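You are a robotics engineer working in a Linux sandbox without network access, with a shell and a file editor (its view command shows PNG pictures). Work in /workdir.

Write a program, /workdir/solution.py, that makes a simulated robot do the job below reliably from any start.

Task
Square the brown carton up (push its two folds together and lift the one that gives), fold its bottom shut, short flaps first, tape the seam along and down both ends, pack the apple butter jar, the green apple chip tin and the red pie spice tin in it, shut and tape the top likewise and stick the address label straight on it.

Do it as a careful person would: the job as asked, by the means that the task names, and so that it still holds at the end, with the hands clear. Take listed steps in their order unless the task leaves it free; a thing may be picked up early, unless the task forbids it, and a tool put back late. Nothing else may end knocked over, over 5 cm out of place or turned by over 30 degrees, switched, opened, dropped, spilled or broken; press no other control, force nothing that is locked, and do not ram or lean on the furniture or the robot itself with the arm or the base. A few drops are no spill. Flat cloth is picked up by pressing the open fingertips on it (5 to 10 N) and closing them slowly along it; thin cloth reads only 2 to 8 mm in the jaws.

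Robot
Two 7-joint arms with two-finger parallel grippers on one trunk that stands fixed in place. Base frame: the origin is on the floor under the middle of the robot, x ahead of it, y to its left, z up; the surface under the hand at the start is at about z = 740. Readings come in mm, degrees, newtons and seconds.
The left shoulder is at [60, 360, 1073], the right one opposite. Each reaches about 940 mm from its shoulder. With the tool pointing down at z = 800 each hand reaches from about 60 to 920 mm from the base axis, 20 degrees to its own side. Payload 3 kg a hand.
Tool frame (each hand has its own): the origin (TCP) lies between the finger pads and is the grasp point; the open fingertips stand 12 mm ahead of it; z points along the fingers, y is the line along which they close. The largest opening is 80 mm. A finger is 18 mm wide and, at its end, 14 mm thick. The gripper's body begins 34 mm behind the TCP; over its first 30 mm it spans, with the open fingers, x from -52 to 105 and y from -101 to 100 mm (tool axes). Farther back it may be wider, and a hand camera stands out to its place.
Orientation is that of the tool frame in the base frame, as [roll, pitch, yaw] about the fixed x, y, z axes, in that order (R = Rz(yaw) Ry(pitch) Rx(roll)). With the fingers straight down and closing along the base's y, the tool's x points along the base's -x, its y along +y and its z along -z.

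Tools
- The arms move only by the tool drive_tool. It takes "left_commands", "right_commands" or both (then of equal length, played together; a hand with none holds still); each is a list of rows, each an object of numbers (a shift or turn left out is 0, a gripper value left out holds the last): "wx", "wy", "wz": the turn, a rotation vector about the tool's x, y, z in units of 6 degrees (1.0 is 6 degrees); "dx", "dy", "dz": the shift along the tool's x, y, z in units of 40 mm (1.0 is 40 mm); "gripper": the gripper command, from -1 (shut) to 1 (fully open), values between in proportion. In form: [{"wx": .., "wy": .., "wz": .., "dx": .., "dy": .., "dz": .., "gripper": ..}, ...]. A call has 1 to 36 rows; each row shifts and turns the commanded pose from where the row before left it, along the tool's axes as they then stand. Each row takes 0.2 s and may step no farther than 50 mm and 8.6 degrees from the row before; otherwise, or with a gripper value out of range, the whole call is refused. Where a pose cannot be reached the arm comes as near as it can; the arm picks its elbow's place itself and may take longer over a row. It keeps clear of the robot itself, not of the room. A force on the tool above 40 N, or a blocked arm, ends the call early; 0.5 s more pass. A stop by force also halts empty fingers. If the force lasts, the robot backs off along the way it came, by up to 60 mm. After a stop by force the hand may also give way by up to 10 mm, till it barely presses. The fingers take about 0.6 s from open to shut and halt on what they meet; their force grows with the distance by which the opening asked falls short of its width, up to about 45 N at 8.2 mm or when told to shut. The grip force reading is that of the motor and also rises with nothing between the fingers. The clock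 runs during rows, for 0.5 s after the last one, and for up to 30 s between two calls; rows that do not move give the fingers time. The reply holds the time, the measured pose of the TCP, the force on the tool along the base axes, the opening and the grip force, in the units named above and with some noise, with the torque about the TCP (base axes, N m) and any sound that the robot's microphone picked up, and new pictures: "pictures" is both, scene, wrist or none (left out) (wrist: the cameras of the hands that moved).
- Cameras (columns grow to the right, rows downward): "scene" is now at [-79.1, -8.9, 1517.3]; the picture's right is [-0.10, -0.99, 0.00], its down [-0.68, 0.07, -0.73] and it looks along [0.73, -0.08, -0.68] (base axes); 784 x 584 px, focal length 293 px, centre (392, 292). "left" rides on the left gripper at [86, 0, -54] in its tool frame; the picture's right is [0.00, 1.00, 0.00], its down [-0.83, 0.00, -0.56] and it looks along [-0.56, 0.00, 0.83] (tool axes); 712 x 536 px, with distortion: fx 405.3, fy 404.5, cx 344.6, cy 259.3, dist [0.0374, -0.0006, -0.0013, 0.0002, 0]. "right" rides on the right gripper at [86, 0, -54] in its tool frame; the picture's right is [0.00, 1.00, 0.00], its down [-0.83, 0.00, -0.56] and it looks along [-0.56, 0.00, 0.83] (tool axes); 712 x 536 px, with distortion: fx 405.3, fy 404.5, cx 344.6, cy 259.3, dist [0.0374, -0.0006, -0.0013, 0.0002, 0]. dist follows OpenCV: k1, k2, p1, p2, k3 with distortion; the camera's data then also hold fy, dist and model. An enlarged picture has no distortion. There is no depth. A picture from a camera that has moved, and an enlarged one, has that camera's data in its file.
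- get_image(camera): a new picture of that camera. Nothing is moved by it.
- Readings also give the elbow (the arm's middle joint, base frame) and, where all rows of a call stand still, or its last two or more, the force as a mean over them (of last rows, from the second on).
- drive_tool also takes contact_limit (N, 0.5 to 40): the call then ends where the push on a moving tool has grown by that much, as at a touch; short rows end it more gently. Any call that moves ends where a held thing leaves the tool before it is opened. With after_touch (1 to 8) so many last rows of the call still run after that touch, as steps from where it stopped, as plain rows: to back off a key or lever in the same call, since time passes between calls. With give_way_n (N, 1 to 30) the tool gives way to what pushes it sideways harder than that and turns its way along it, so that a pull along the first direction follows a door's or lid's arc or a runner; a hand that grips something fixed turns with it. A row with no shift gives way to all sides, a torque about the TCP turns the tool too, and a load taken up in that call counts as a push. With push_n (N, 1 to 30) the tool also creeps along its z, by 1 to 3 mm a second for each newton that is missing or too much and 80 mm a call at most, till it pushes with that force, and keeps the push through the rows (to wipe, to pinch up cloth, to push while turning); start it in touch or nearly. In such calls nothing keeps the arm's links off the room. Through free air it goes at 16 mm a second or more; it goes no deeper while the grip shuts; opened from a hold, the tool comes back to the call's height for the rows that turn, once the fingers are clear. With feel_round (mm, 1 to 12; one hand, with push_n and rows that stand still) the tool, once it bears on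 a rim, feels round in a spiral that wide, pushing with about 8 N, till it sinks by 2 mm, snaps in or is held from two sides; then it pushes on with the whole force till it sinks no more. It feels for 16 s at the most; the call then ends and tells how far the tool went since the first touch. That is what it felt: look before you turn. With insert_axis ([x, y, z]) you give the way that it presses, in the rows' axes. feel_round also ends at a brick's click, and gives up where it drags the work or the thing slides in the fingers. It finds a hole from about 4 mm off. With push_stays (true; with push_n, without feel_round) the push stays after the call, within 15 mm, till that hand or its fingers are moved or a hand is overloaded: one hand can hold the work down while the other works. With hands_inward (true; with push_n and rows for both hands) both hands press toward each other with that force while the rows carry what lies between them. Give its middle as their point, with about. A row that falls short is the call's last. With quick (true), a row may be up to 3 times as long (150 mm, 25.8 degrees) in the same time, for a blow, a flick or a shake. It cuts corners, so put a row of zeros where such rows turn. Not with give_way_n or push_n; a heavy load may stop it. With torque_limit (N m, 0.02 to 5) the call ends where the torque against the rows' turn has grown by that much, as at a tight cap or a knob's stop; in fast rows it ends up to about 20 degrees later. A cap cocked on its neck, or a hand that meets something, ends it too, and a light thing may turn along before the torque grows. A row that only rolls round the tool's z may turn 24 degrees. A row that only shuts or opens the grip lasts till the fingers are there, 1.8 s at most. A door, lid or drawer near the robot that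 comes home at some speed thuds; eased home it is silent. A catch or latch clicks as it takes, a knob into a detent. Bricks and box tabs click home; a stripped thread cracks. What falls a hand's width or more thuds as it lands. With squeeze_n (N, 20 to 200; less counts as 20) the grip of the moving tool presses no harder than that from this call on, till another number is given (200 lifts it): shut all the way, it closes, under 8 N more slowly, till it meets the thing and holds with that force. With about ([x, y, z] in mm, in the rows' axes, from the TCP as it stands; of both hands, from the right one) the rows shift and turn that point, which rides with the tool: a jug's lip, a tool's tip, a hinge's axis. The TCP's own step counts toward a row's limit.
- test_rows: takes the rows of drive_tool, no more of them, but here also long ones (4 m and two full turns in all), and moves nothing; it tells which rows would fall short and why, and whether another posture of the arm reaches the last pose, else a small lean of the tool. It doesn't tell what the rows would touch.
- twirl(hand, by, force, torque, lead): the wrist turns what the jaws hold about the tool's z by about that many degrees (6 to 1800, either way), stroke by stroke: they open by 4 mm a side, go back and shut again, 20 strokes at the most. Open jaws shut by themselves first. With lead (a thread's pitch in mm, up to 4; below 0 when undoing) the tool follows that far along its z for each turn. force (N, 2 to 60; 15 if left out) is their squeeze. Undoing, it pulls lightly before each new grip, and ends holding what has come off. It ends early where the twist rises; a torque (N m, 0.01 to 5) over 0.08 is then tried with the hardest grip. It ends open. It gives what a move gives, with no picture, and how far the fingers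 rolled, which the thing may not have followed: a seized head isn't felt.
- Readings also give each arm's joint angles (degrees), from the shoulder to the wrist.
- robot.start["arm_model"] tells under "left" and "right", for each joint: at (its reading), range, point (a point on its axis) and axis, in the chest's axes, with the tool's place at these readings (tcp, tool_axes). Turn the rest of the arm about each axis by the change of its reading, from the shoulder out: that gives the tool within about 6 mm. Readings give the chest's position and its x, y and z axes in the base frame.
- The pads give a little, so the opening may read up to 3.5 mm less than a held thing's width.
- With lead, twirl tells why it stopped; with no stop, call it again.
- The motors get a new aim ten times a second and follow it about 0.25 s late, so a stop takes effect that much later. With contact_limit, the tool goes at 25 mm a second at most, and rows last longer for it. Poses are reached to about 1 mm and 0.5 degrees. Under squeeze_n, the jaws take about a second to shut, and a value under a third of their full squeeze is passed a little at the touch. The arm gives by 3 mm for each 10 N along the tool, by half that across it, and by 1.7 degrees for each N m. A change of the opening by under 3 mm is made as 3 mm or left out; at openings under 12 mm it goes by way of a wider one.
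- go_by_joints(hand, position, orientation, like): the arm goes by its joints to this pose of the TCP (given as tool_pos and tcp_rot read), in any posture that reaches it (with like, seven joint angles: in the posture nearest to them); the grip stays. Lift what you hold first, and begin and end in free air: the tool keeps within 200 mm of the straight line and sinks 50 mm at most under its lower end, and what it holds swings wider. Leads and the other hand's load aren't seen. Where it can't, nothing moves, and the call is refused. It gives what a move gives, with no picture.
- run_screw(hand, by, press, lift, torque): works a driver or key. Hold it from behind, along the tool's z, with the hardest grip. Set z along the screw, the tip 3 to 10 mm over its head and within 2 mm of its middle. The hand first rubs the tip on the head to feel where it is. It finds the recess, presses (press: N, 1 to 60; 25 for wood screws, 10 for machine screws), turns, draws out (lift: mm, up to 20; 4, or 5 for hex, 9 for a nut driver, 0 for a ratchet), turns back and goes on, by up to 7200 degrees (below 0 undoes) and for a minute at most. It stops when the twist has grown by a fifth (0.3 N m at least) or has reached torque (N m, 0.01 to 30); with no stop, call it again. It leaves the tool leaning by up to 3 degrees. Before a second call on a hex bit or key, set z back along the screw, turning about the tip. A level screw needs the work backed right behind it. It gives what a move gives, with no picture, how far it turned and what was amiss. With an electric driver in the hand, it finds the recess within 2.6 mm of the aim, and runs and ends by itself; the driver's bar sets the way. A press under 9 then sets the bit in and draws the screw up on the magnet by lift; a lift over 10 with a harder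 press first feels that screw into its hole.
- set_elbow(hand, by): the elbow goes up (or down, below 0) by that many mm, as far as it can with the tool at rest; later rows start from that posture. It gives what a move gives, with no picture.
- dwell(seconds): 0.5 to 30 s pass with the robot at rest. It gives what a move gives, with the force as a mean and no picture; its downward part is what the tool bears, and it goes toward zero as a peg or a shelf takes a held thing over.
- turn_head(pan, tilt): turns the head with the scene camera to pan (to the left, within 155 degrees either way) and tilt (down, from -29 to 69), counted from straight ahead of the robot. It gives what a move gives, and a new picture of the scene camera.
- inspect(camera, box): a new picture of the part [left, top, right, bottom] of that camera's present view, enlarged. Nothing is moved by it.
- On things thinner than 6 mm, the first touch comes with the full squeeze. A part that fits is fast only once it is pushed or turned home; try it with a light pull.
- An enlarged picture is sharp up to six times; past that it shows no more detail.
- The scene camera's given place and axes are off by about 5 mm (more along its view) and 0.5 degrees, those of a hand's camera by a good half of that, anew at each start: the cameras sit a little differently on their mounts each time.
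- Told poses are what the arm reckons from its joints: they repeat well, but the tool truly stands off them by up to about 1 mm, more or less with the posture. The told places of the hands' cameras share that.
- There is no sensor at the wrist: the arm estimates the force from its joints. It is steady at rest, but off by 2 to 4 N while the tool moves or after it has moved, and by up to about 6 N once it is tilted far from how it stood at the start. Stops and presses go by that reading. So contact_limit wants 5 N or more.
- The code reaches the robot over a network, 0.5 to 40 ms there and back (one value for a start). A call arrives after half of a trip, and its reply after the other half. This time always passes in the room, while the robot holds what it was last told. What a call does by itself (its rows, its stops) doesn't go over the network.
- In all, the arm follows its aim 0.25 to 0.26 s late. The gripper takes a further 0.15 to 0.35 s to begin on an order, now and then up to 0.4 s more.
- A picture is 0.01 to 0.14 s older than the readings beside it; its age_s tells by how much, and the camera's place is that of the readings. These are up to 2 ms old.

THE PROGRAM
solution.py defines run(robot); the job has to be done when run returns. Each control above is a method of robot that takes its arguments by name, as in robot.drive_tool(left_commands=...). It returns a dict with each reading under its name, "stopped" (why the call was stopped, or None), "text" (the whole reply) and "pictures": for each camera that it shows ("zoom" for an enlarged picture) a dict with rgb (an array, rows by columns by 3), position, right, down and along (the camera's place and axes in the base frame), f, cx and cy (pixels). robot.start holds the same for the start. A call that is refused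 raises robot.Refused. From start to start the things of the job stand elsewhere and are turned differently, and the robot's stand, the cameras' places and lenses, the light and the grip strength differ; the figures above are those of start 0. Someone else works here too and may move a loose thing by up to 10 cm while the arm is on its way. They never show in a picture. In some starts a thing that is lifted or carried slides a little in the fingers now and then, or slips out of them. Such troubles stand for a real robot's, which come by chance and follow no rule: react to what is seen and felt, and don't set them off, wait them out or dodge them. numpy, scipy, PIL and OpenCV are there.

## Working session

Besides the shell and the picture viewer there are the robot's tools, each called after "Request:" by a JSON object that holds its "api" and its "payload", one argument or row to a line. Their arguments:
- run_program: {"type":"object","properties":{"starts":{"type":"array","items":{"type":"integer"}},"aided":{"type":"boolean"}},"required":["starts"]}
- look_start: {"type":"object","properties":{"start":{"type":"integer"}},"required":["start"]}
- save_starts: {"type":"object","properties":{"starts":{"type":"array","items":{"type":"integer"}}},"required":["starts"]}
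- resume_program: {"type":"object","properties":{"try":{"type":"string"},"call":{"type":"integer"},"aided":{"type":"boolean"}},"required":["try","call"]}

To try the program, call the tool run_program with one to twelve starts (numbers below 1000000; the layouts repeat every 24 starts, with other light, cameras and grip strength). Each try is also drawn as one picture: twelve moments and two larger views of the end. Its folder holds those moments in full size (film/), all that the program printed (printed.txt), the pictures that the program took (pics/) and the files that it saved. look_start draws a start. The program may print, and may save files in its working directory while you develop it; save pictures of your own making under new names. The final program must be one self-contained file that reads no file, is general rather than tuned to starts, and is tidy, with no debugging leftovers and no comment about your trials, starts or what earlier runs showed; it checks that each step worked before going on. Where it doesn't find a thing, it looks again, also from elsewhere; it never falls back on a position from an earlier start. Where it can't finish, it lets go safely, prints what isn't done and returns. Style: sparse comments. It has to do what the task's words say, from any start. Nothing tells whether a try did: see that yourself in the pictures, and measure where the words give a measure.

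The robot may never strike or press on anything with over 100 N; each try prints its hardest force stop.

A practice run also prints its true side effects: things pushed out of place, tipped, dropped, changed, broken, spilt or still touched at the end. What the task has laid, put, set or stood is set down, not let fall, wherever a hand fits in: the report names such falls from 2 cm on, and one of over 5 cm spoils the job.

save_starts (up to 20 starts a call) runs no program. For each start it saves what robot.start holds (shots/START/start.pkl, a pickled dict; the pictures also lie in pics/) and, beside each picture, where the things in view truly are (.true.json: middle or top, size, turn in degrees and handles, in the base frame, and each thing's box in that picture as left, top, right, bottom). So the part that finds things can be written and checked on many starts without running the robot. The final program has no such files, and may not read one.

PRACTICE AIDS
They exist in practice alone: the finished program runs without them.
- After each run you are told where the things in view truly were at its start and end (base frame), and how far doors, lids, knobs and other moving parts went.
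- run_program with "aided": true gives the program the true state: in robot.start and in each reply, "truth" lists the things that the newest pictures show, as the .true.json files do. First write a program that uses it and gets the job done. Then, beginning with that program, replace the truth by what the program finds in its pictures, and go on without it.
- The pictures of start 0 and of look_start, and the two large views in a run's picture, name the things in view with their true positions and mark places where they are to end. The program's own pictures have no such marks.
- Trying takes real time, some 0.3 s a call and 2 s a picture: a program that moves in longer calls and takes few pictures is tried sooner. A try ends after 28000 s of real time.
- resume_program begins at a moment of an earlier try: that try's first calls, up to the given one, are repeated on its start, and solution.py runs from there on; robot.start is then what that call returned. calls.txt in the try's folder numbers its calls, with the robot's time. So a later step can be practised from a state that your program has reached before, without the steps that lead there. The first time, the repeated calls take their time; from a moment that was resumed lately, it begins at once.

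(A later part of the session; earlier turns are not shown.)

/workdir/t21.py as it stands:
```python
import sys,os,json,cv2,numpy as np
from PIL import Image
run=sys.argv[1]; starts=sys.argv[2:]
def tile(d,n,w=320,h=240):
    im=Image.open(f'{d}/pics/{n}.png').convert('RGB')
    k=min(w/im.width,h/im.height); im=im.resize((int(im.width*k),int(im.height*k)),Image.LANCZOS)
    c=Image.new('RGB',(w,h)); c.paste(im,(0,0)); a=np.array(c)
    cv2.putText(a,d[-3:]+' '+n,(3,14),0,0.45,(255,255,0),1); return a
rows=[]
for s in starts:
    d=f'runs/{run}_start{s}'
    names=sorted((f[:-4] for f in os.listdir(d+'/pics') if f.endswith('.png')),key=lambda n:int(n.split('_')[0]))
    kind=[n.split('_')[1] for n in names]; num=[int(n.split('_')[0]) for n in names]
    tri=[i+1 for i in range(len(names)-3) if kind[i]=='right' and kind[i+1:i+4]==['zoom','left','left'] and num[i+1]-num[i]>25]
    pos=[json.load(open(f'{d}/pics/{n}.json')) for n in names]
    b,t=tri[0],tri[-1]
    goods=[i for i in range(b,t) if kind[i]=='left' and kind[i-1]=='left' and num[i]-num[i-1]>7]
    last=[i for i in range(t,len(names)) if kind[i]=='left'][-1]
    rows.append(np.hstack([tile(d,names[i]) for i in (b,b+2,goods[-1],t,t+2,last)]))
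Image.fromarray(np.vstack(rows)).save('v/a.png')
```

View /workdir/v/a.png

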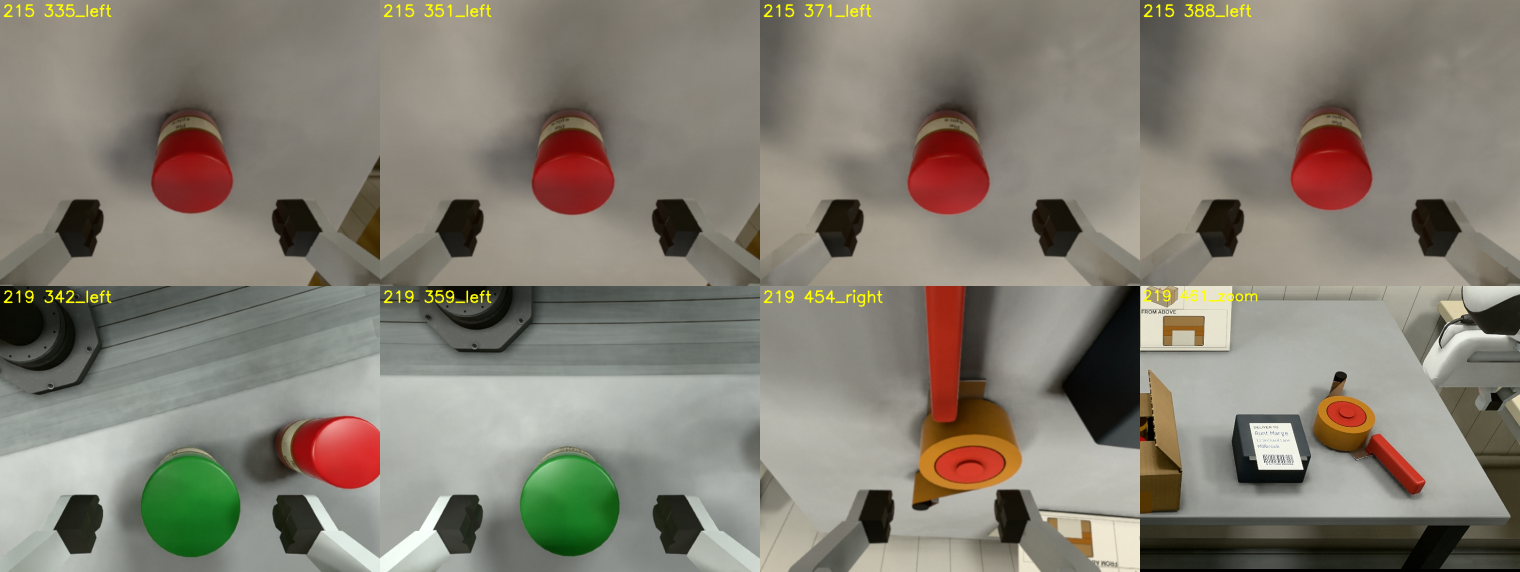

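Request:
{"api": "run_program", "payload": {
  "starts": [225,226,227,228,229,230,231,232,233,234,235,237]
}}

```text
start 225: the program ran to its end; ended at 1334 s after 630 calls; force stops 0; side effects: none; picture: runs/110_start225/film.png
truly, at the start (base frame, mm): brown carton middle [608.0, 5.0, 742.0], turned -96.0 degrees; apple butter jar middle [306.0, -37.0, 773.0], turned 36.0 degrees; brown carton inside top [564.0, 9.0, 813.0], turned -96.0 degrees; green apple chip tin middle [480.0, 324.0, 775.0], turned -75.0 degrees; red pie spice tin middle [359.0, 152.0, 767.0], turned -9.0 degrees; address label middle [331.0, -328.0, 815.0], turned -113.0 degrees; brown carton right bottom flap middle [509.0, -156.0, 744.0], turned to -0.0 degrees (shut 90.0, open 0.0); brown carton right wall middle [591.0, -164.0, 744.0], turned to 2.0 degrees (shut 90.0, open 0.0); brown carton back bottom flap middle [508.0, -126.0, 751.0], turned to 0.0 degrees (shut 90.0, open 0.0); brown carton back wall middle [594.0, -134.0, 751.0], turned to 178.0 degrees (shut 90.0, open 0.0); label feeder middle [355.0, -338.0, 777.0], turned -113.0 degrees; brown carton right top flap middle [673.0, -173.0, 744.0], turned to -0.0 degrees (shut 90.0, open 0.0); brown carton back top flap middle [680.0, -143.0, 751.0], turned to 0.0 degrees (shut 90.0, open 0.0); brown carton left bottom flap middle [529.0, 43.0, 748.0], turned to 0.0 degrees (shut 90.0, open 0.0); brown carton left wall middle [611.0, 35.0, 748.0], turned to 2.0 degrees (shut 90.0, open 0.0); brown carton left top flap middle [693.0, 27.0, 748.0], turned to 0.0 degrees (shut 90.0, open 0.0)
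truly, at the end (base frame, mm): brown carton middle [544.0, 24.0, 792.0], turned -159.0 degrees; address label middle [526.0, 65.0, 845.0], turned -69.0 degrees; label feeder middle [355.0, -338.0, 777.0], turned -113.0 degrees; red tape gun middle [537.0, -533.0, 769.0], turned 4.0 degrees; brown carton back top flap middle [505.0, 124.0, 843.0], turned to 90.3 degrees (shut 90.0, open 0.0); brown carton back wall middle [492.0, 157.0, 792.0], turned to 90.1 degrees (shut 90.0, open 0.0); brown carton left top flap middle [580.0, 114.0, 839.0], turned to 89.9 degrees (shut 90.0, open 0.0); brown carton right top flap middle [456.0, 67.0, 839.0], turned to 89.9 degrees (shut 90.0, open 0.0); brown carton left wall middle [613.0, 127.0, 792.0], turned to 89.9 degrees (shut 90.0, open 0.0)
truly, parts that move: brown carton right bottom flap turns from 90 (shut) to 0 (open) degrees: -0 at the start, -0 to 112.7 on the way, 89.7 at the end; brown carton right wall turns from 90 (shut) to 0 (open) degrees: 2 at the start, 2 to 135 on the way, 89.9 at the end; brown carton back bottom flap turns from 90 (shut) to 0 (open) degrees: 0 at the start, -11.6 to 90.3 on the way, 90 at the end; brown carton back wall turns from 90 (shut) to 0 (open) degrees: 178 at the start, 45 to 178 on the way, 90.1 at the end; brown carton right top flap turns from 90 (shut) to 0 (open) degrees: -0 at the start, -0.2 to 106.5 on the way, 89.9 at the end; brown carton back top flap turns from 90 (shut) to 0 (open) degrees: 0 at the start, -97.2 to 90.3 on the way, 90.3 at the end; brown carton left bottom flap turns from 90 (shut) to 0 (open) degrees: 0 at the start, 0 to 110.2 on the way, 89.7 at the end; brown carton left wall turns from 90 (shut) to 0 (open) degrees: 2 at the start, 2 to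 135 on the way, 89.9 at the end
Trying again: stopped in row 7 (left hand): the held thing left the tool; the commanded pose is now the measured one
Trying again: stopped in row 4 (left hand): the held thing left the tool; the commanded pose is now the measured one
Trying again: stopped in row 29 (right hand): the held thing left the tool; the commanded pose is now the measured one
Trying again: the fingers struck the tape gun
Trying again: the tape does not run along the seam and down both ends
The carton is packed, taped and labelled.

start 226: the program ran to its end; ended at 994 s after 457 calls; force stops 0; side effects: none; picture: runs/110_start226/film.png
truly, at the start (base frame, mm): brown carton middle [628.0, 76.0, 742.0], turned -72.0 degrees; apple butter jar middle [694.0, 417.0, 773.0], turned -8.0 degrees; brown carton inside top [586.0, 63.0, 813.0], turned -72.0 degrees; green apple chip tin middle [684.0, 279.0, 775.0], turned 80.0 degrees; red pie spice tin middle [550.0, 255.0, 767.0], turned -96.0 degrees; address label middle [689.0, -266.0, 815.0], turned -108.0 degrees; label feeder middle [713.0, -274.0, 777.0], turned -108.0 degrees; brown carton back wall middle [671.0, -57.0, 751.0], turned to 178.0 degrees (shut 90.0, open 0.0); brown carton back bottom flap middle [589.0, -83.0, 751.0], turned to 0.0 degrees (shut 90.0, open 0.0); brown carton back top flap middle [753.0, -30.0, 751.0], turned to 0.0 degrees (shut 90.0, open 0.0); red tape gun middle [719.0, -474.0, 769.0], turned 21.0 degrees; brown carton front bottom flap middle [546.0, 50.0, 742.0], turned to 0.0 degrees (shut 90.0, open 0.0); brown carton left wall middle [619.0, 105.0, 748.0], turned to 2.0 degrees (shut 90.0, open 0.0); brown carton left bottom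 flap middle [540.0, 80.0, 748.0], turned to 0.0 degrees (shut 90.0, open 0.0); brown carton left top flap middle [697.0, 130.0, 748.0], turned to 0.0 degrees (shut 90.0, open 0.0); brown carton front top flap middle [710.0, 103.0, 742.0], turned to 0.0 degrees (shut 90.0, open 0.0)
truly, at the end (base frame, mm): brown carton middle [614.0, -65.0, 792.0], turned -178.0 degrees; address label middle [612.0, -20.0, 845.0], turned -88.0 degrees; red tape gun middle [720.0, -477.0, 769.0], turned 21.0 degrees; label feeder middle [713.0, -274.0, 777.0], turned -108.0 degrees
truly, parts that move: brown carton back wall turns from 90 (shut) to 0 (open) degrees: 178 at the start, 45 to 178 on the way, 90.1 at the end; brown carton back bottom flap turns from 90 (shut) to 0 (open) degrees: 0 at the start, -14.3 to 90.3 on the way, 90 at the end; brown carton back top flap turns from 90 (shut) to 0 (open) degrees: 0 at the start, -97.6 to 90.3 on the way, 90.3 at the end; brown carton front bottom flap turns from 90 (shut) to 0 (open) degrees: 0 at the start, -0.1 to 90.3 on the way, 90 at the end; brown carton left wall turns from 90 (shut) to 0 (open) degrees: 2 at the start, 2 to 135 on the way, 89.9 at the end; brown carton left bottom flap turns from 90 (shut) to 0 (open) degrees: 0 at the start, 0 to 112.2 on the way, 89.7 at the end; brown carton left top flap turns from 90 (shut) to 0 (open) degrees: 0 at the start, -9.1 to 108.2 on the way, 89.9 at the end; brown carton front top flap turns from 90 (shut) to 0 (open) degrees: 0 at the start, -97.7 to 90.3 on the way, 90.3 at the end
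The carton is packed, taped and labelled.

start 227: the program ran to its end; ended at 998 s after 462 calls; force stops 0; side effects: none; picture: runs/110_start227/film.png
truly, at the start (base frame, mm): brown carton middle [587.0, 50.0, 742.0], turned -84.0 degrees; apple butter jar middle [793.0, 208.0, 773.0], turned 122.0 degrees; brown carton inside top [543.0, 45.0, 813.0], turned -84.0 degrees; green apple chip tin middle [754.0, 305.0, 775.0], turned 105.0 degrees; red pie spice tin middle [669.0, 246.0, 767.0], turned -88.0 degrees; address label middle [593.0, -270.0, 815.0], turned -93.0 degrees; label feeder middle [619.0, -271.0, 777.0], turned -93.0 degrees; brown carton back wall middle [602.0, -89.0, 751.0], turned to 178.0 degrees (shut 90.0, open 0.0); brown carton right bottom flap middle [523.0, -128.0, 744.0], turned to -0.0 degrees (shut 90.0, open 0.0); brown carton back bottom flap middle [516.0, -98.0, 751.0], turned to 0.0 degrees (shut 90.0, open 0.0); brown carton back top flap middle [687.0, -81.0, 751.0], turned to 0.0 degrees (shut 90.0, open 0.0); brown carton left bottom flap middle [502.0, 71.0, 748.0], turned to 0.0 degrees (shut 90.0, open 0.0); brown carton left wall middle [584.0, 80.0, 748.0], turned to 2.0 degrees (shut 90.0, open 0.0); brown carton left top flap middle [666.0, 88.0, 748.0], turned to 0.0 degrees (shut 90.0, open 0.0); brown carton front bottom flap middle [501.0, 41.0, 742.0], turned to 0.0 degrees (shut 90.0, open 0.0); brown carton front top flap middle [673.0, 59.0, 742.0], turned to 0.0 degrees (shut 90.0, open 0.0)
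truly, at the end (base frame, mm): brown carton middle [609.0, -65.0, 792.0], turned -177.0 degrees; address label middle [604.0, -21.0, 845.0], turned -88.0 degrees; label feeder middle [619.0, -271.0, 777.0], turned -93.0 degrees; red tape gun middle [724.0, -466.0, 769.0], turned 14.0 degrees
truly, parts that move: brown carton back wall turns from 90 (shut) to 0 (open) degrees: 178 at the start, 45 to 178 on the way, 90.1 at the end; brown carton right bottom flap turns from 90 (shut) to 0 (open) degrees: -0 at the start, -0 to 111.4 on the way, 89.8 at the end; brown carton back bottom flap turns from 90 (shut) to 0 (open) degrees: 0 at the start, -14.3 to 90.3 on the way, 90 at the end; brown carton back top flap turns from 90 (shut) to 0 (open) degrees: 0 at the start, -97.6 to 90.3 on the way, 90.3 at the end; brown carton left bottom flap turns from 90 (shut) to 0 (open) degrees: 0 at the start, 0 to 113.1 on the way, 89.7 at the end; brown carton left wall turns from 90 (shut) to 0 (open) degrees: 2 at the start, 2 to 135 on the way, 89.9 at the end; brown carton left top flap turns from 90 (shut) to 0 (open) degrees: 0 at the start, -8.4 to 108 on the way, 89.9 at the end; brown carton front bottom flap turns from 90 (shut) to 0 (open) degrees: 0 at the start, -0.3 to 90.3 on the way, 90 at the end
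Trying again: stopped in row 2 (right hand): the held thing left the tool; the commanded pose is now the measured one
The carton is packed, taped and labelled.

start 228: the program ran to its end; ended at 1051 s after 490 calls; force stops 0; side effects: none; picture: runs/110_start228/film.png
truly, at the start (base frame, mm): brown carton middle [638.0, -40.0, 742.0], turned -92.0 degrees; apple butter jar middle [512.0, 133.0, 773.0], turned 94.0 degrees; brown carton inside top [593.0, -39.0, 813.0], turned -92.0 degrees; green apple chip tin middle [830.0, 49.0, 775.0], turned -126.0 degrees; red pie spice tin middle [670.0, 158.0, 767.0], turned -139.0 degrees; address label middle [621.0, -350.0, 815.0], turned -117.0 degrees; label feeder middle [645.0, -362.0, 777.0], turned -117.0 degrees; brown carton right wall middle [633.0, -210.0, 744.0], turned to 2.0 degrees (shut 90.0, open 0.0); brown carton back wall middle [634.0, -180.0, 751.0], turned to 178.0 degrees (shut 90.0, open 0.0); brown carton right bottom flap middle [551.0, -208.0, 744.0], turned to -0.0 degrees (shut 90.0, open 0.0); brown carton right top flap middle [716.0, -212.0, 744.0], turned to -0.0 degrees (shut 90.0, open 0.0); brown carton back bottom flap middle [548.0, -178.0, 751.0], turned to 0.0 degrees (shut 90.0, open 0.0); brown carton back top flap middle [720.0, -182.0, 751.0], turned to 0.0 degrees (shut 90.0, open 0.0); brown carton left bottom flap middle [556.0, -8.0, 748.0], turned to 0.0 degrees (shut 90.0, open 0.0); red tape gun middle [740.0, -526.0, 769.0], turned -8.0 degrees; brown carton left wall middle [638.0, -10.0, 748.0], turned to 2.0 degrees (shut 90.0, open 0.0)
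truly, at the end (base frame, mm): brown carton middle [609.0, -59.0, 792.0], turned -179.0 degrees; address label middle [605.0, -13.0, 845.0], turned -88.0 degrees; label feeder middle [645.0, -362.0, 777.0], turned -117.0 degrees; red tape gun middle [740.0, -527.0, 769.0], turned -8.0 degrees
truly, parts that move: brown carton right wall turns from 90 (shut) to 0 (open) degrees: 2 at the start, 2 to 135 on the way, 89.9 at the end; brown carton back wall turns from 90 (shut) to 0 (open) degrees: 178 at the start, 45 to 178 on the way, 90.1 at the end; brown carton right bottom flap turns from 90 (shut) to 0 (open) degrees: -0 at the start, -0 to 111.5 on the way, 89.8 at the end; brown carton right top flap turns from 90 (shut) to 0 (open) degrees: -0 at the start, -0 to 106.6 on the way, 89.7 at the end; brown carton back bottom flap turns from 90 (shut) to 0 (open) degrees: 0 at the start, -15.4 to 90.3 on the way, 90 at the end; brown carton back top flap turns from 90 (shut) to 0 (open) degrees: 0 at the start, -98.6 to 90.1 on the way, 90 at the end; brown carton left bottom flap turns from 90 (shut) to 0 (open) degrees: 0 at the start, 0 to 112.3 on the way, 89.7 at the end; brown carton left wall turns from 90 (shut) to 0 (open) degrees: 2 at the start, 2 to 135 on the way, 89.9 at the end
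Trying again: the apple butter jar is not where it was
The carton is packed, taped and labelled.

start 229: the program ran to its end; ended at 1029 s after 477 calls; force stops 0; side effects: none; picture: runs/110_start229/film.png
truly, at the start (base frame, mm): brown carton middle [658.0, 21.0, 742.0], turned -103.0 degrees; apple butter jar middle [680.0, 215.0, 773.0], turned -89.0 degrees; brown carton inside top [615.0, 31.0, 813.0], turned -103.0 degrees; green apple chip tin middle [592.0, 303.0, 775.0], turned -70.0 degrees; red pie spice tin middle [771.0, 303.0, 767.0], turned -12.0 degrees; address label middle [627.0, -298.0, 815.0], turned -109.0 degrees; brown carton back bottom flap middle [543.0, -96.0, 751.0], turned to 0.0 degrees (shut 90.0, open 0.0); brown carton back wall middle [627.0, -116.0, 751.0], turned to 178.0 degrees (shut 90.0, open 0.0); label feeder middle [652.0, -307.0, 777.0], turned -109.0 degrees; brown carton back top flap middle [711.0, -135.0, 751.0], turned to 0.0 degrees (shut 90.0, open 0.0); brown carton left bottom flap middle [584.0, 68.0, 748.0], turned to 0.0 degrees (shut 90.0, open 0.0); brown carton front bottom flap middle [574.0, 40.0, 742.0], turned to 0.0 degrees (shut 90.0, open 0.0); brown carton left wall middle [665.0, 50.0, 748.0], turned to 2.0 degrees (shut 90.0, open 0.0); brown carton front top flap middle [742.0, 1.0, 742.0], turned to 0.0 degrees (shut 90.0, open 0.0); brown carton left top flap middle [745.0, 32.0, 748.0], turned to 0.0 degrees (shut 90.0, open 0.0)
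truly, at the end (base frame, mm): brown carton middle [608.0, -61.0, 792.0], turned -178.0 degrees; address label middle [604.0, -19.0, 845.0], turned -88.0 degrees; label feeder middle [652.0, -307.0, 777.0], turned -109.0 degrees; red tape gun middle [703.0, -520.0, 769.0], turned 30.0 degrees
truly, parts that move: brown carton back bottom flap turns from 90 (shut) to 0 (open) degrees: 0 at the start, -15.6 to 90.3 on the way, 90 at the end; brown carton back wall turns from 90 (shut) to 0 (open) degrees: 178 at the start, 45 to 178 on the way, 90.2 at the end; brown carton back top flap turns from 90 (shut) to 0 (open) degrees: 0 at the start, -95 to 90.1 on the way, 90.1 at the end; brown carton left bottom flap turns from 90 (shut) to 0 (open) degrees: 0 at the start, 0 to 110.2 on the way, 89.7 at the end; brown carton front bottom flap turns from 90 (shut) to 0 (open) degrees: 0 at the start, -0.2 to 90.3 on the way, 90 at the end; brown carton left wall turns from 90 (shut) to 0 (open) degrees: 2 at the start, 2 to 135 on the way, 89.8 at the end; brown carton front top flap turns from 90 (shut) to 0 (open) degrees: 0 at the start, -97.1 to 90.1 on the way, 90 at the end; brown carton left top flap turns from 90 (shut) to 0 (open) degrees: 0 at the start, -9.4 to 108.3 on the way, 89.7 at the end
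Trying again: stopped in row 9 (right hand): the held thing left the tool; the commanded pose is now the measured one
The carton is packed, taped and labelled.

start 230: the program ran to its end; ended at 1014 s after 453 calls; force stops 0; side effects: none; picture: runs/110_start230/film.png
truly, at the start (base frame, mm): brown carton middle [629.0, 117.0, 742.0], turned -88.0 degrees; apple butter jar middle [591.0, 453.0, 773.0], turned -112.0 degrees; brown carton inside top [585.0, 115.0, 813.0], turned -88.0 degrees; green apple chip tin middle [558.0, 290.0, 775.0], turned -75.0 degrees; red pie spice tin middle [730.0, 287.0, 767.0], turned 134.0 degrees; address label middle [541.0, -214.0, 815.0], turned -95.0 degrees; label feeder middle [567.0, -217.0, 777.0], turned -95.0 degrees; brown carton right bottom flap middle [553.0, -56.0, 744.0], turned to -0.0 degrees (shut 90.0, open 0.0); brown carton right wall middle [635.0, -53.0, 744.0], turned to 2.0 degrees (shut 90.0, open 0.0); brown carton back bottom flap middle [548.0, -26.0, 751.0], turned to 0.0 degrees (shut 90.0, open 0.0); brown carton back wall middle [634.0, -23.0, 751.0], turned to 178.0 degrees (shut 90.0, open 0.0); brown carton right top flap middle [718.0, -50.0, 744.0], turned to -0.0 degrees (shut 90.0, open 0.0); brown carton back top flap middle [720.0, -20.0, 751.0], turned to 0.0 degrees (shut 90.0, open 0.0); brown carton left bottom flap middle [546.0, 144.0, 748.0], turned to 0.0 degrees (shut 90.0, open 0.0); brown carton front bottom flap middle [543.0, 114.0, 742.0], turned to 0.0 degrees (shut 90.0, open 0.0); brown carton left wall middle [628.0, 147.0, 748.0], turned to 2.0 degrees (shut 90.0, open 0.0)
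truly, at the end (base frame, mm): brown carton middle [611.0, -59.0, 792.0], turned -178.0 degrees; address label middle [609.0, -14.0, 845.0], turned -88.0 degrees; label feeder middle [567.0, -217.0, 777.0], turned -95.0 degrees
truly, parts that move: brown carton right bottom flap turns from 90 (shut) to 0 (open) degrees: -0 at the start, -0 to 111.1 on the way, 89.8 at the end; brown carton right wall turns from 90 (shut) to 0 (open) degrees: 2 at the start, 2 to 135 on the way, 89.9 at the end; brown carton back bottom flap turns from 90 (shut) to 0 (open) degrees: 0 at the start, -15.9 to 90.3 on the way, 90 at the end; brown carton back wall turns from 90 (shut) to 0 (open) degrees: 178 at the start, 45 to 178 on the way, 90.1 at the end; brown carton right top flap turns from 90 (shut) to 0 (open) degrees: -0 at the start, -0 to 106.7 on the way, 89.8 at the end; brown carton back top flap turns from 90 (shut) to 0 (open) degrees: 0 at the start, -96 to 90.2 on the way, 90.1 at the end; brown carton left bottom flap turns from 90 (shut) to 0 (open) degrees: 0 at the start, 0 to 113.1 on the way, 89.7 at the end; brown carton front bottom flap turns from 90 (shut) to 0 (open) degrees: 0 at the start, -0.4 to 90.3 on the way, 90 at the end
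The carton is packed, taped and labelled.

start 231: the program ran to its end; ended at 1009 s after 463 calls; force stops 0; side effects: none; picture: runs/110_start231/film.png
truly, at the start (base frame, mm): brown carton middle [666.0, -47.0, 742.0], turned -100.0 degrees; apple butter jar middle [575.0, 115.0, 773.0], turned 104.0 degrees; brown carton inside top [622.0, -39.0, 813.0], turned -100.0 degrees; green apple chip tin middle [836.0, 120.0, 775.0], turned -22.0 degrees; red pie spice tin middle [704.0, 114.0, 767.0], turned -105.0 degrees; address label middle [592.0, -377.0, 815.0], turned -98.0 degrees; label feeder middle [618.0, -381.0, 777.0], turned -98.0 degrees; brown carton right wall middle [636.0, -215.0, 744.0], turned to 2.0 degrees (shut 90.0, open 0.0); brown carton back wall middle [641.0, -185.0, 751.0], turned to 178.0 degrees (shut 90.0, open 0.0); brown carton left bottom flap middle [591.0, -3.0, 748.0], turned to 0.0 degrees (shut 90.0, open 0.0); brown carton right bottom flap middle [555.0, -200.0, 744.0], turned to -0.0 degrees (shut 90.0, open 0.0); brown carton right top flap middle [717.0, -229.0, 744.0], turned to -0.0 degrees (shut 90.0, open 0.0); brown carton back bottom flap middle [556.0, -169.0, 751.0], turned to 0.0 degrees (shut 90.0, open 0.0); brown carton back top flap middle [726.0, -200.0, 751.0], turned to 0.0 degrees (shut 90.0, open 0.0); brown carton left wall middle [672.0, -18.0, 748.0], turned to 2.0 degrees (shut 90.0, open 0.0); brown carton front bottom flap middle [581.0, -32.0, 742.0], turned to 0.0 degrees (shut 90.0, open 0.0)
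truly, at the end (base frame, mm): brown carton middle [610.0, -65.0, 792.0], turned -177.0 degrees; address label middle [606.0, -23.0, 845.0], turned -87.0 degrees; label feeder middle [618.0, -381.0, 777.0], turned -98.0 degrees
truly, parts that move: brown carton right wall turns from 90 (shut) to 0 (open) degrees: 2 at the start, 2 to 135 on the way, 89.9 at the end; brown carton back wall turns from 90 (shut) to 0 (open) degrees: 178 at the start, 45 to 178 on the way, 90.1 at the end; brown carton left bottom flap turns from 90 (shut) to 0 (open) degrees: 0 at the start, 0 to 112.4 on the way, 89.7 at the end; brown carton right bottom flap turns from 90 (shut) to 0 (open) degrees: -0 at the start, -0 to 111.8 on the way, 89.8 at the end; brown carton right top flap turns from 90 (shut) to 0 (open) degrees: -0 at the start, -0 to 106.7 on the way, 89.9 at the end; brown carton back bottom flap turns from 90 (shut) to 0 (open) degrees: 0 at the start, -13.2 to 90.3 on the way, 90 at the end; brown carton back top flap turns from 90 (shut) to 0 (open) degrees: 0 at the start, -98.1 to 90.3 on the way, 90.3 at the end; brown carton left wall turns from 90 (shut) to 0 (open) degrees: 2 at the start, 2 to 135 on the way, 89.9 at the end
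The carton is packed, taped and labelled.

start 232: the program ran to its end; ended at 1023 s after 456 calls; force stops 0; side effects: none; picture: runs/110_start232/film.png
truly, at the start (base frame, mm): brown carton middle [711.0, 101.0, 742.0], turned -84.0 degrees; apple butter jar middle [846.0, 228.0, 773.0], turned -155.0 degrees; brown carton inside top [667.0, 97.0, 813.0], turned -84.0 degrees; green apple chip tin middle [938.0, 204.0, 775.0], turned -84.0 degrees; red pie spice tin middle [683.0, 299.0, 767.0], turned -57.0 degrees; address label middle [699.0, -251.0, 815.0], turned -91.0 degrees; brown carton back bottom flap middle [641.0, -47.0, 751.0], turned to 0.0 degrees (shut 90.0, open 0.0); label feeder middle [725.0, -251.0, 777.0], turned -91.0 degrees; brown carton back wall middle [726.0, -38.0, 751.0], turned to 178.0 degrees (shut 90.0, open 0.0); brown carton front bottom flap middle [626.0, 92.0, 742.0], turned to 0.0 degrees (shut 90.0, open 0.0); brown carton left bottom flap middle [626.0, 122.0, 748.0], turned to 0.0 degrees (shut 90.0, open 0.0); brown carton back top flap middle [812.0, -29.0, 751.0], turned to 0.0 degrees (shut 90.0, open 0.0); brown carton left wall middle [708.0, 131.0, 748.0], turned to 2.0 degrees (shut 90.0, open 0.0); brown carton left top flap middle [790.0, 140.0, 748.0], turned to 0.0 degrees (shut 90.0, open 0.0)
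truly, at the end (base frame, mm): brown carton middle [644.0, -83.0, 792.0], turned 178.0 degrees; address label middle [643.0, -39.0, 845.0], turned -92.0 degrees; red tape gun middle [755.0, -460.0, 769.0], turned -3.0 degrees; label feeder middle [725.0, -251.0, 777.0], turned -91.0 degrees
truly, parts that move: brown carton back bottom flap turns from 90 (shut) to 0 (open) degrees: 0 at the start, -15.8 to 90.1 on the way, 90 at the end; brown carton back wall turns from 90 (shut) to 0 (open) degrees: 178 at the start, 45 to 178 on the way, 90.1 at the end; brown carton front bottom flap turns from 90 (shut) to 0 (open) degrees: 0 at the start, -0.2 to 90.1 on the way, 90 at the end; brown carton left bottom flap turns from 90 (shut) to 0 (open) degrees: 0 at the start, 0 to 113.2 on the way, 89.7 at the end; brown carton back top flap turns from 90 (shut) to 0 (open) degrees: 0 at the start, -98.2 to 90.1 on the way, 90.1 at the end; brown carton left wall turns from 90 (shut) to 0 (open) degrees: 2 at the start, 2 to 135 on the way, 89.9 at the end; brown carton left top flap turns from 90 (shut) to 0 (open) degrees: 0 at the start, -9.8 to 107.3 on the way, 89.7 at the end; brown carton right bottom flap turns from 90 (shut) to 0 (open) degrees: -0 at the start, -0 to 112.2 on the way, 89.7 at the end
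The carton is packed, taped and labelled.

start 233: the program ran to its end; ended at 986 s after 499 calls; force stops 0; side effects: none; picture: runs/110_start233/film.png
truly, at the start (base frame, mm): brown carton middle [636.0, -3.0, 742.0], turned -76.0 degrees; apple butter jar middle [648.0, 185.0, 773.0], turned -136.0 degrees; brown carton inside top [593.0, -13.0, 813.0], turned -76.0 degrees; green apple chip tin middle [756.0, 235.0, 775.0], turned 78.0 degrees; red pie spice tin middle [729.0, 315.0, 767.0], turned 129.0 degrees; address label middle [574.0, -333.0, 815.0], turned -79.0 degrees; label feeder middle [600.0, -328.0, 777.0], turned -79.0 degrees; brown carton back bottom flap middle [586.0, -159.0, 751.0], turned to 0.0 degrees (shut 90.0, open 0.0); brown carton back wall middle [669.0, -139.0, 751.0], turned to 178.0 degrees (shut 90.0, open 0.0); brown carton back top flap middle [753.0, -118.0, 751.0], turned to 0.0 degrees (shut 90.0, open 0.0); brown carton front bottom flap middle [553.0, -23.0, 742.0], turned to 0.0 degrees (shut 90.0, open 0.0); red tape gun middle [713.0, -513.0, 769.0], turned 7.0 degrees; brown carton left bottom flap middle [549.0, 7.0, 748.0], turned to 0.0 degrees (shut 90.0, open 0.0); brown carton left wall middle [629.0, 27.0, 748.0], turned to 2.0 degrees (shut 90.0, open 0.0); brown carton front top flap middle [720.0, 18.0, 742.0], turned to 0.0 degrees (shut 90.0, open 0.0); brown carton left top flap middle [709.0, 46.0, 748.0], turned to 0.0 degrees (shut 90.0, open 0.0)
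truly, at the end (base frame, mm): brown carton middle [609.0, -59.0, 792.0], turned -178.0 degrees; apple butter jar middle [667.0, 11.0, 780.0], turned 180.0 degrees; red pie spice tin middle [616.0, 9.0, 771.0], turned 74.0 degrees; address label middle [574.0, -333.0, 815.0], turned -79.0 degrees; label feeder middle [600.0, -328.0, 777.0], turned -79.0 degrees
truly, parts that move: brown carton back bottom flap turns from 90 (shut) to 0 (open) degrees: 0 at the start, -13.7 to 90.1 on the way, 90 at the end; brown carton back wall turns from 90 (shut) to 0 (open) degrees: 178 at the start, 45 to 178 on the way, 90.1 at the end; brown carton back top flap turns from 90 (shut) to 0 (open) degrees: 0 at the start, -97 to 90 on the way, 48.4 at the end; brown carton front bottom flap turns from 90 (shut) to 0 (open) degrees: 0 at the start, -0.5 to 90.1 on the way, 90 at the end; brown carton left bottom flap turns from 90 (shut) to 0 (open) degrees: 0 at the start, 0 to 113.2 on the way, 89.7 at the end; brown carton left wall turns from 90 (shut) to 0 (open) degrees: 2 at the start, 2 to 135 on the way, 89.9 at the end; brown carton front top flap turns from 90 (shut) to 0 (open) degrees: 0 at the start, -95.8 to 89.7 on the way, 48.4 at the end; brown carton left top flap turns from 90 (shut) to 0 (open) degrees: 0 at the start, -7.6 to 107.1 on the way, 86.6 at the end
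Trying again: stopped in row 10 (left hand): the held thing left the tool; the commanded pose is now the measured one
Trying again: stopped in row 7 (right hand): the held thing left the tool; the commanded pose is now the measured one
Trying again: the tape gun has fallen where the hand cannot get at it
Trying again: the tape gun has fallen where the hand cannot get at it
Trying again: the tape gun has fallen where the hand cannot get at it
Trying again: the tape gun has fallen where the hand cannot get at it
Trying again: the tape gun has fallen where the hand cannot get at it
Stopped: the tape gun has fallen where the hand cannot get at it. Not done: taping the top, sticking the label on, pressing the label down, putting the tape gun back.

start 234: the program ran to its end; ended at 1034 s after 483 calls; force stops 0; side effects: none; picture: runs/110_start234/film.png
truly, at the start (base frame, mm): brown carton middle [653.0, 60.0, 742.0], turned -101.0 degrees; apple butter jar middle [633.0, 248.0, 773.0], turned 1.0 degrees; brown carton inside top [609.0, 69.0, 813.0], turned -101.0 degrees; green apple chip tin middle [718.0, 233.0, 775.0], turned -60.0 degrees; red pie spice tin middle [753.0, 317.0, 767.0], turned 108.0 degrees; address label middle [566.0, -320.0, 815.0], turned -101.0 degrees; label feeder middle [592.0, -325.0, 777.0], turned -101.0 degrees; brown carton right bottom flap middle [540.0, -91.0, 744.0], turned to -0.0 degrees (shut 90.0, open 0.0); brown carton back bottom flap middle [542.0, -61.0, 751.0], turned to 0.0 degrees (shut 90.0, open 0.0); brown carton right wall middle [621.0, -107.0, 744.0], turned to 2.0 degrees (shut 90.0, open 0.0); brown carton back wall middle [627.0, -77.0, 751.0], turned to 178.0 degrees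 (shut 90.0, open 0.0); brown carton left bottom flap middle [578.0, 105.0, 748.0], turned to 0.0 degrees (shut 90.0, open 0.0); brown carton left wall middle [659.0, 90.0, 748.0], turned to 2.0 degrees (shut 90.0, open 0.0); brown carton right top flap middle [702.0, -122.0, 744.0], turned to -0.0 degrees (shut 90.0, open 0.0); brown carton front bottom flap middle [568.0, 77.0, 742.0], turned to 0.0 degrees (shut 90.0, open 0.0); brown carton back top flap middle [712.0, -93.0, 751.0], turned to 0.0 degrees (shut 90.0, open 0.0)
truly, at the end (base frame, mm): brown carton middle [611.0, -57.0, 792.0], turned -179.0 degrees; address label middle [607.0, -13.0, 845.0], turned -89.0 degrees; label feeder middle [592.0, -325.0, 777.0], turned -101.0 degrees
truly, parts that move: brown carton right bottom flap turns from 90 (shut) to 0 (open) degrees: -0 at the start, -0 to 111.2 on the way, 89.7 at the end; brown carton back bottom flap turns from 90 (shut) to 0 (open) degrees: 0 at the start, -11.8 to 90.1 on the way, 90 at the end; brown carton right wall turns from 90 (shut) to 0 (open) degrees: 2 at the start, 2 to 135 on the way, 89.9 at the end; brown carton back wall turns from 90 (shut) to 0 (open) degrees: 178 at the start, 45 to 178 on the way, 90.1 at the end; brown carton left bottom flap turns from 90 (shut) to 0 (open) degrees: 0 at the start, 0 to 110.9 on the way, 89.7 at the end; brown carton left wall turns from 90 (shut) to 0 (open) degrees: 2 at the start, 2 to 135 on the way, 89.9 at the end; brown carton right top flap turns from 90 (shut) to 0 (open) degrees: -0 at the start, -3.2 to 106.8 on the way, 89.7 at the end; brown carton front bottom flap turns from 90 (shut) to 0 (open) degrees: 0 at the start, -0.5 to 90.1 on the way, 90 at the end
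Trying again: stopped in row 6 (right hand): the held thing left the tool; the commanded pose is now the measured one
Trying again: stopped in row 9 (left hand): the held thing left the tool; the commanded pose is now the measured one
The carton is packed, taped and labelled.

start 235: the program ran to its end; ended at 1012 s after 452 calls; force stops 0; side effects: none; picture: runs/110_start235/film.png
truly, at the start (base frame, mm): brown carton middle [669.0, -2.0, 742.0], turned -99.0 degrees; apple butter jar middle [646.0, 189.0, 773.0], turned -124.0 degrees; brown carton inside top [625.0, 5.0, 813.0], turned -99.0 degrees; green apple chip tin middle [734.0, 291.0, 775.0], turned 37.0 degrees; red pie spice tin middle [800.0, 183.0, 767.0], turned -45.0 degrees; address label middle [673.0, -333.0, 815.0], turned -75.0 degrees; brown carton back bottom flap middle [562.0, -126.0, 751.0], turned to 0.0 degrees (shut 90.0, open 0.0); brown carton back wall middle [648.0, -140.0, 751.0], turned to 178.0 degrees (shut 90.0, open 0.0); label feeder middle [698.0, -326.0, 777.0], turned -75.0 degrees; brown carton front bottom flap middle [584.0, 12.0, 742.0], turned to 0.0 degrees (shut 90.0, open 0.0); brown carton back top flap middle [733.0, -153.0, 751.0], turned to 0.0 degrees (shut 90.0, open 0.0); brown carton left bottom flap middle [592.0, 41.0, 748.0], turned to 0.0 degrees (shut 90.0, open 0.0); brown carton left wall middle [674.0, 28.0, 748.0], turned to 2.0 degrees (shut 90.0, open 0.0); brown carton front top flap middle [755.0, -15.0, 742.0], turned to 0.0 degrees (shut 90.0, open 0.0); brown carton left top flap middle [755.0, 15.0, 748.0], turned to 0.0 degrees (shut 90.0, open 0.0)
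truly, at the end (base frame, mm): brown carton middle [610.0, -62.0, 792.0], turned -179.0 degrees; address label middle [606.0, -18.0, 845.0], turned -89.0 degrees; label feeder middle [698.0, -326.0, 777.0], turned -75.0 degrees; red tape gun middle [701.0, -508.0, 769.0], turned -11.0 degrees
truly, parts that move: brown carton back bottom flap turns from 90 (shut) to 0 (open) degrees: 0 at the start, -13.7 to 90.3 on the way, 90 at the end; brown carton back wall turns from 90 (shut) to 0 (open) degrees: 178 at the start, 45 to 178 on the way, 90.2 at the end; brown carton front bottom flap turns from 90 (shut) to 0 (open) degrees: 0 at the start, 0 to 90.3 on the way, 90 at the end; brown carton back top flap turns from 90 (shut) to 0 (open) degrees: 0 at the start, -96.1 to 90.3 on the way, 90.3 at the end; brown carton left bottom flap turns from 90 (shut) to 0 (open) degrees: 0 at the start, 0 to 111.1 on the way, 89.7 at the end; brown carton left wall turns from 90 (shut) to 0 (open) degrees: 2 at the start, 2 to 135 on the way, 89.8 at the end; brown carton front top flap turns from 90 (shut) to 0 (open) degrees: 0 at the start, -97.8 to 90.3 on the way, 90.3 at the end; brown carton left top flap turns from 90 (shut) to 0 (open) degrees: 0 at the start, -8.1 to 106.3 on the way, 89.9 at the end
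The carton is packed, taped and labelled.

start 237: the program ran to its end; ended at 1065 s after 492 calls; force stops 0; side effects: none; picture: runs/110_start237/film.png
truly, at the start (base frame, mm): brown carton middle [723.0, 56.0, 742.0], turned -106.0 degrees; apple butter jar middle [641.0, 225.0, 773.0], turned 57.0 degrees; brown carton inside top [680.0, 69.0, 813.0], turned -106.0 degrees; green apple chip tin middle [636.0, 363.0, 775.0], turned -135.0 degrees; red pie spice tin middle [826.0, 273.0, 767.0], turned 46.0 degrees; address label middle [706.0, -255.0, 815.0], turned -115.0 degrees; brown carton back bottom flap middle [600.0, -54.0, 751.0], turned to 0.0 degrees (shut 90.0, open 0.0); brown carton left bottom flap middle [652.0, 108.0, 748.0], turned to 0.0 degrees (shut 90.0, open 0.0); brown carton front bottom flap middle [640.0, 80.0, 742.0], turned to 0.0 degrees (shut 90.0, open 0.0); brown carton back wall middle [683.0, -78.0, 751.0], turned to 178.0 degrees (shut 90.0, open 0.0); brown carton left wall middle [731.0, 85.0, 748.0], turned to 2.0 degrees (shut 90.0, open 0.0); brown carton left top flap middle [810.0, 62.0, 748.0], turned to 0.0 degrees (shut 90.0, open 0.0); label feeder middle [729.0, -266.0, 777.0], turned -115.0 degrees; brown carton back top flap middle [766.0, -102.0, 751.0], turned to 0.0 degrees (shut 90.0, open 0.0)
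truly, at the end (base frame, mm): brown carton middle [639.0, -87.0, 792.0], turned 177.0 degrees; address label middle [644.0, -42.0, 845.0], turned -93.0 degrees; label feeder middle [729.0, -266.0, 777.0], turned -115.0 degrees
truly, parts that move: brown carton back bottom flap turns from 90 (shut) to 0 (open) degrees: 0 at the start, -11.4 to 90.3 on the way, 90 at the end; brown carton left bottom flap turns from 90 (shut) to 0 (open) degrees: 0 at the start, 0 to 110.7 on the way, 89.7 at the end; brown carton front bottom flap turns from 90 (shut) to 0 (open) degrees: 0 at the start, 0 to 90.3 on the way, 90 at the end; brown carton back wall turns from 90 (shut) to 0 (open) degrees: 178 at the start, 45 to 178 on the way, 90.1 at the end; brown carton left wall turns from 90 (shut) to 0 (open) degrees: 2 at the start, 2 to 135 on the way, 89.9 at the end; brown carton left top flap turns from 90 (shut) to 0 (open) degrees: 0 at the start, -6.2 to 107 on the way, 89.7 at the end; brown carton back top flap turns from 90 (shut) to 0 (open) degrees: 0 at the start, -96.4 to 90.1 on the way, 90 at the end; brown carton right bottom flap turns from 90 (shut) to 0 (open) degrees: -0 at the start, -0 to 111.3 on the way, 89.8 at the end
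Trying again: the red pie spice tin is not where it was
Trying again: stopped in row 5 (left hand): the held thing left the tool; the commanded pose is now the measured one
The carton is packed, taped and labelled.
```

```bash
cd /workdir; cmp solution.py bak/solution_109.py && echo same
for s in 225 233; do ls runs/110_start$s/pics | grep png | sort -n | tail -62 | tr '\n' ' ' | sed 's/.png//g'; echo; done
python3 t21.py 110 225 226 227 228 && cp v/a.png v/a1.png; python3 t21.py 110 229 230 231 232 && cp v/a.png v/a2.png; python3 t21.py 110 234 235 237 && cp v/a.png v/a3.png
```

```text
same
386_zoom 390_left 402_left 405_zoom 410_zoom 411_zoom 413_left 421_zoom 423_left 432_zoom 434_left 444_zoom 447_left 454_zoom 456_left 458_zoom 460_left 462_zoom 464_right 478_zoom 480_left 482_zoom 483_zoom 485_right 487_right 489_right 491_zoom 492_zoom 494_right 496_right 505_zoom 506_zoom 508_right 510_right 512_right 514_zoom 515_zoom 517_right 519_right 533_zoom 535_right 574_zoom 576_left 578_zoom 580_left 582_zoom 584_right 624_zoom 626_left 630_left 633_zoom 635_left 637_zoom 640_left 649_left 653_left 662_zoom 664_left 679_zoom 681_left 683_zoom 685_right 
420_zoom 422_left 424_zoom 426_right 443_zoom 445_left 447_zoom 448_zoom 450_right 452_right 454_right 456_zoom 457_zoom 459_right 461_right 463_zoom 464_zoom 467_right 469_right 471_right 473_zoom 474_zoom 476_right 478_right 480_zoom 481_zoom 483_right 485_right 487_right 489_zoom 490_zoom 492_right 494_right 496_zoom 498_left 501_zoom 502_zoom 504_right 506_right 508_right 510_zoom 511_zoom 513_right 515_right 518_zoom 519_zoom 521_right 523_right 525_right 527_zoom 528_zoom 530_right 532_right 534_zoom 535_zoom 537_right 540_right 542_right 544_zoom 545_zoom 547_right 549_right 
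```

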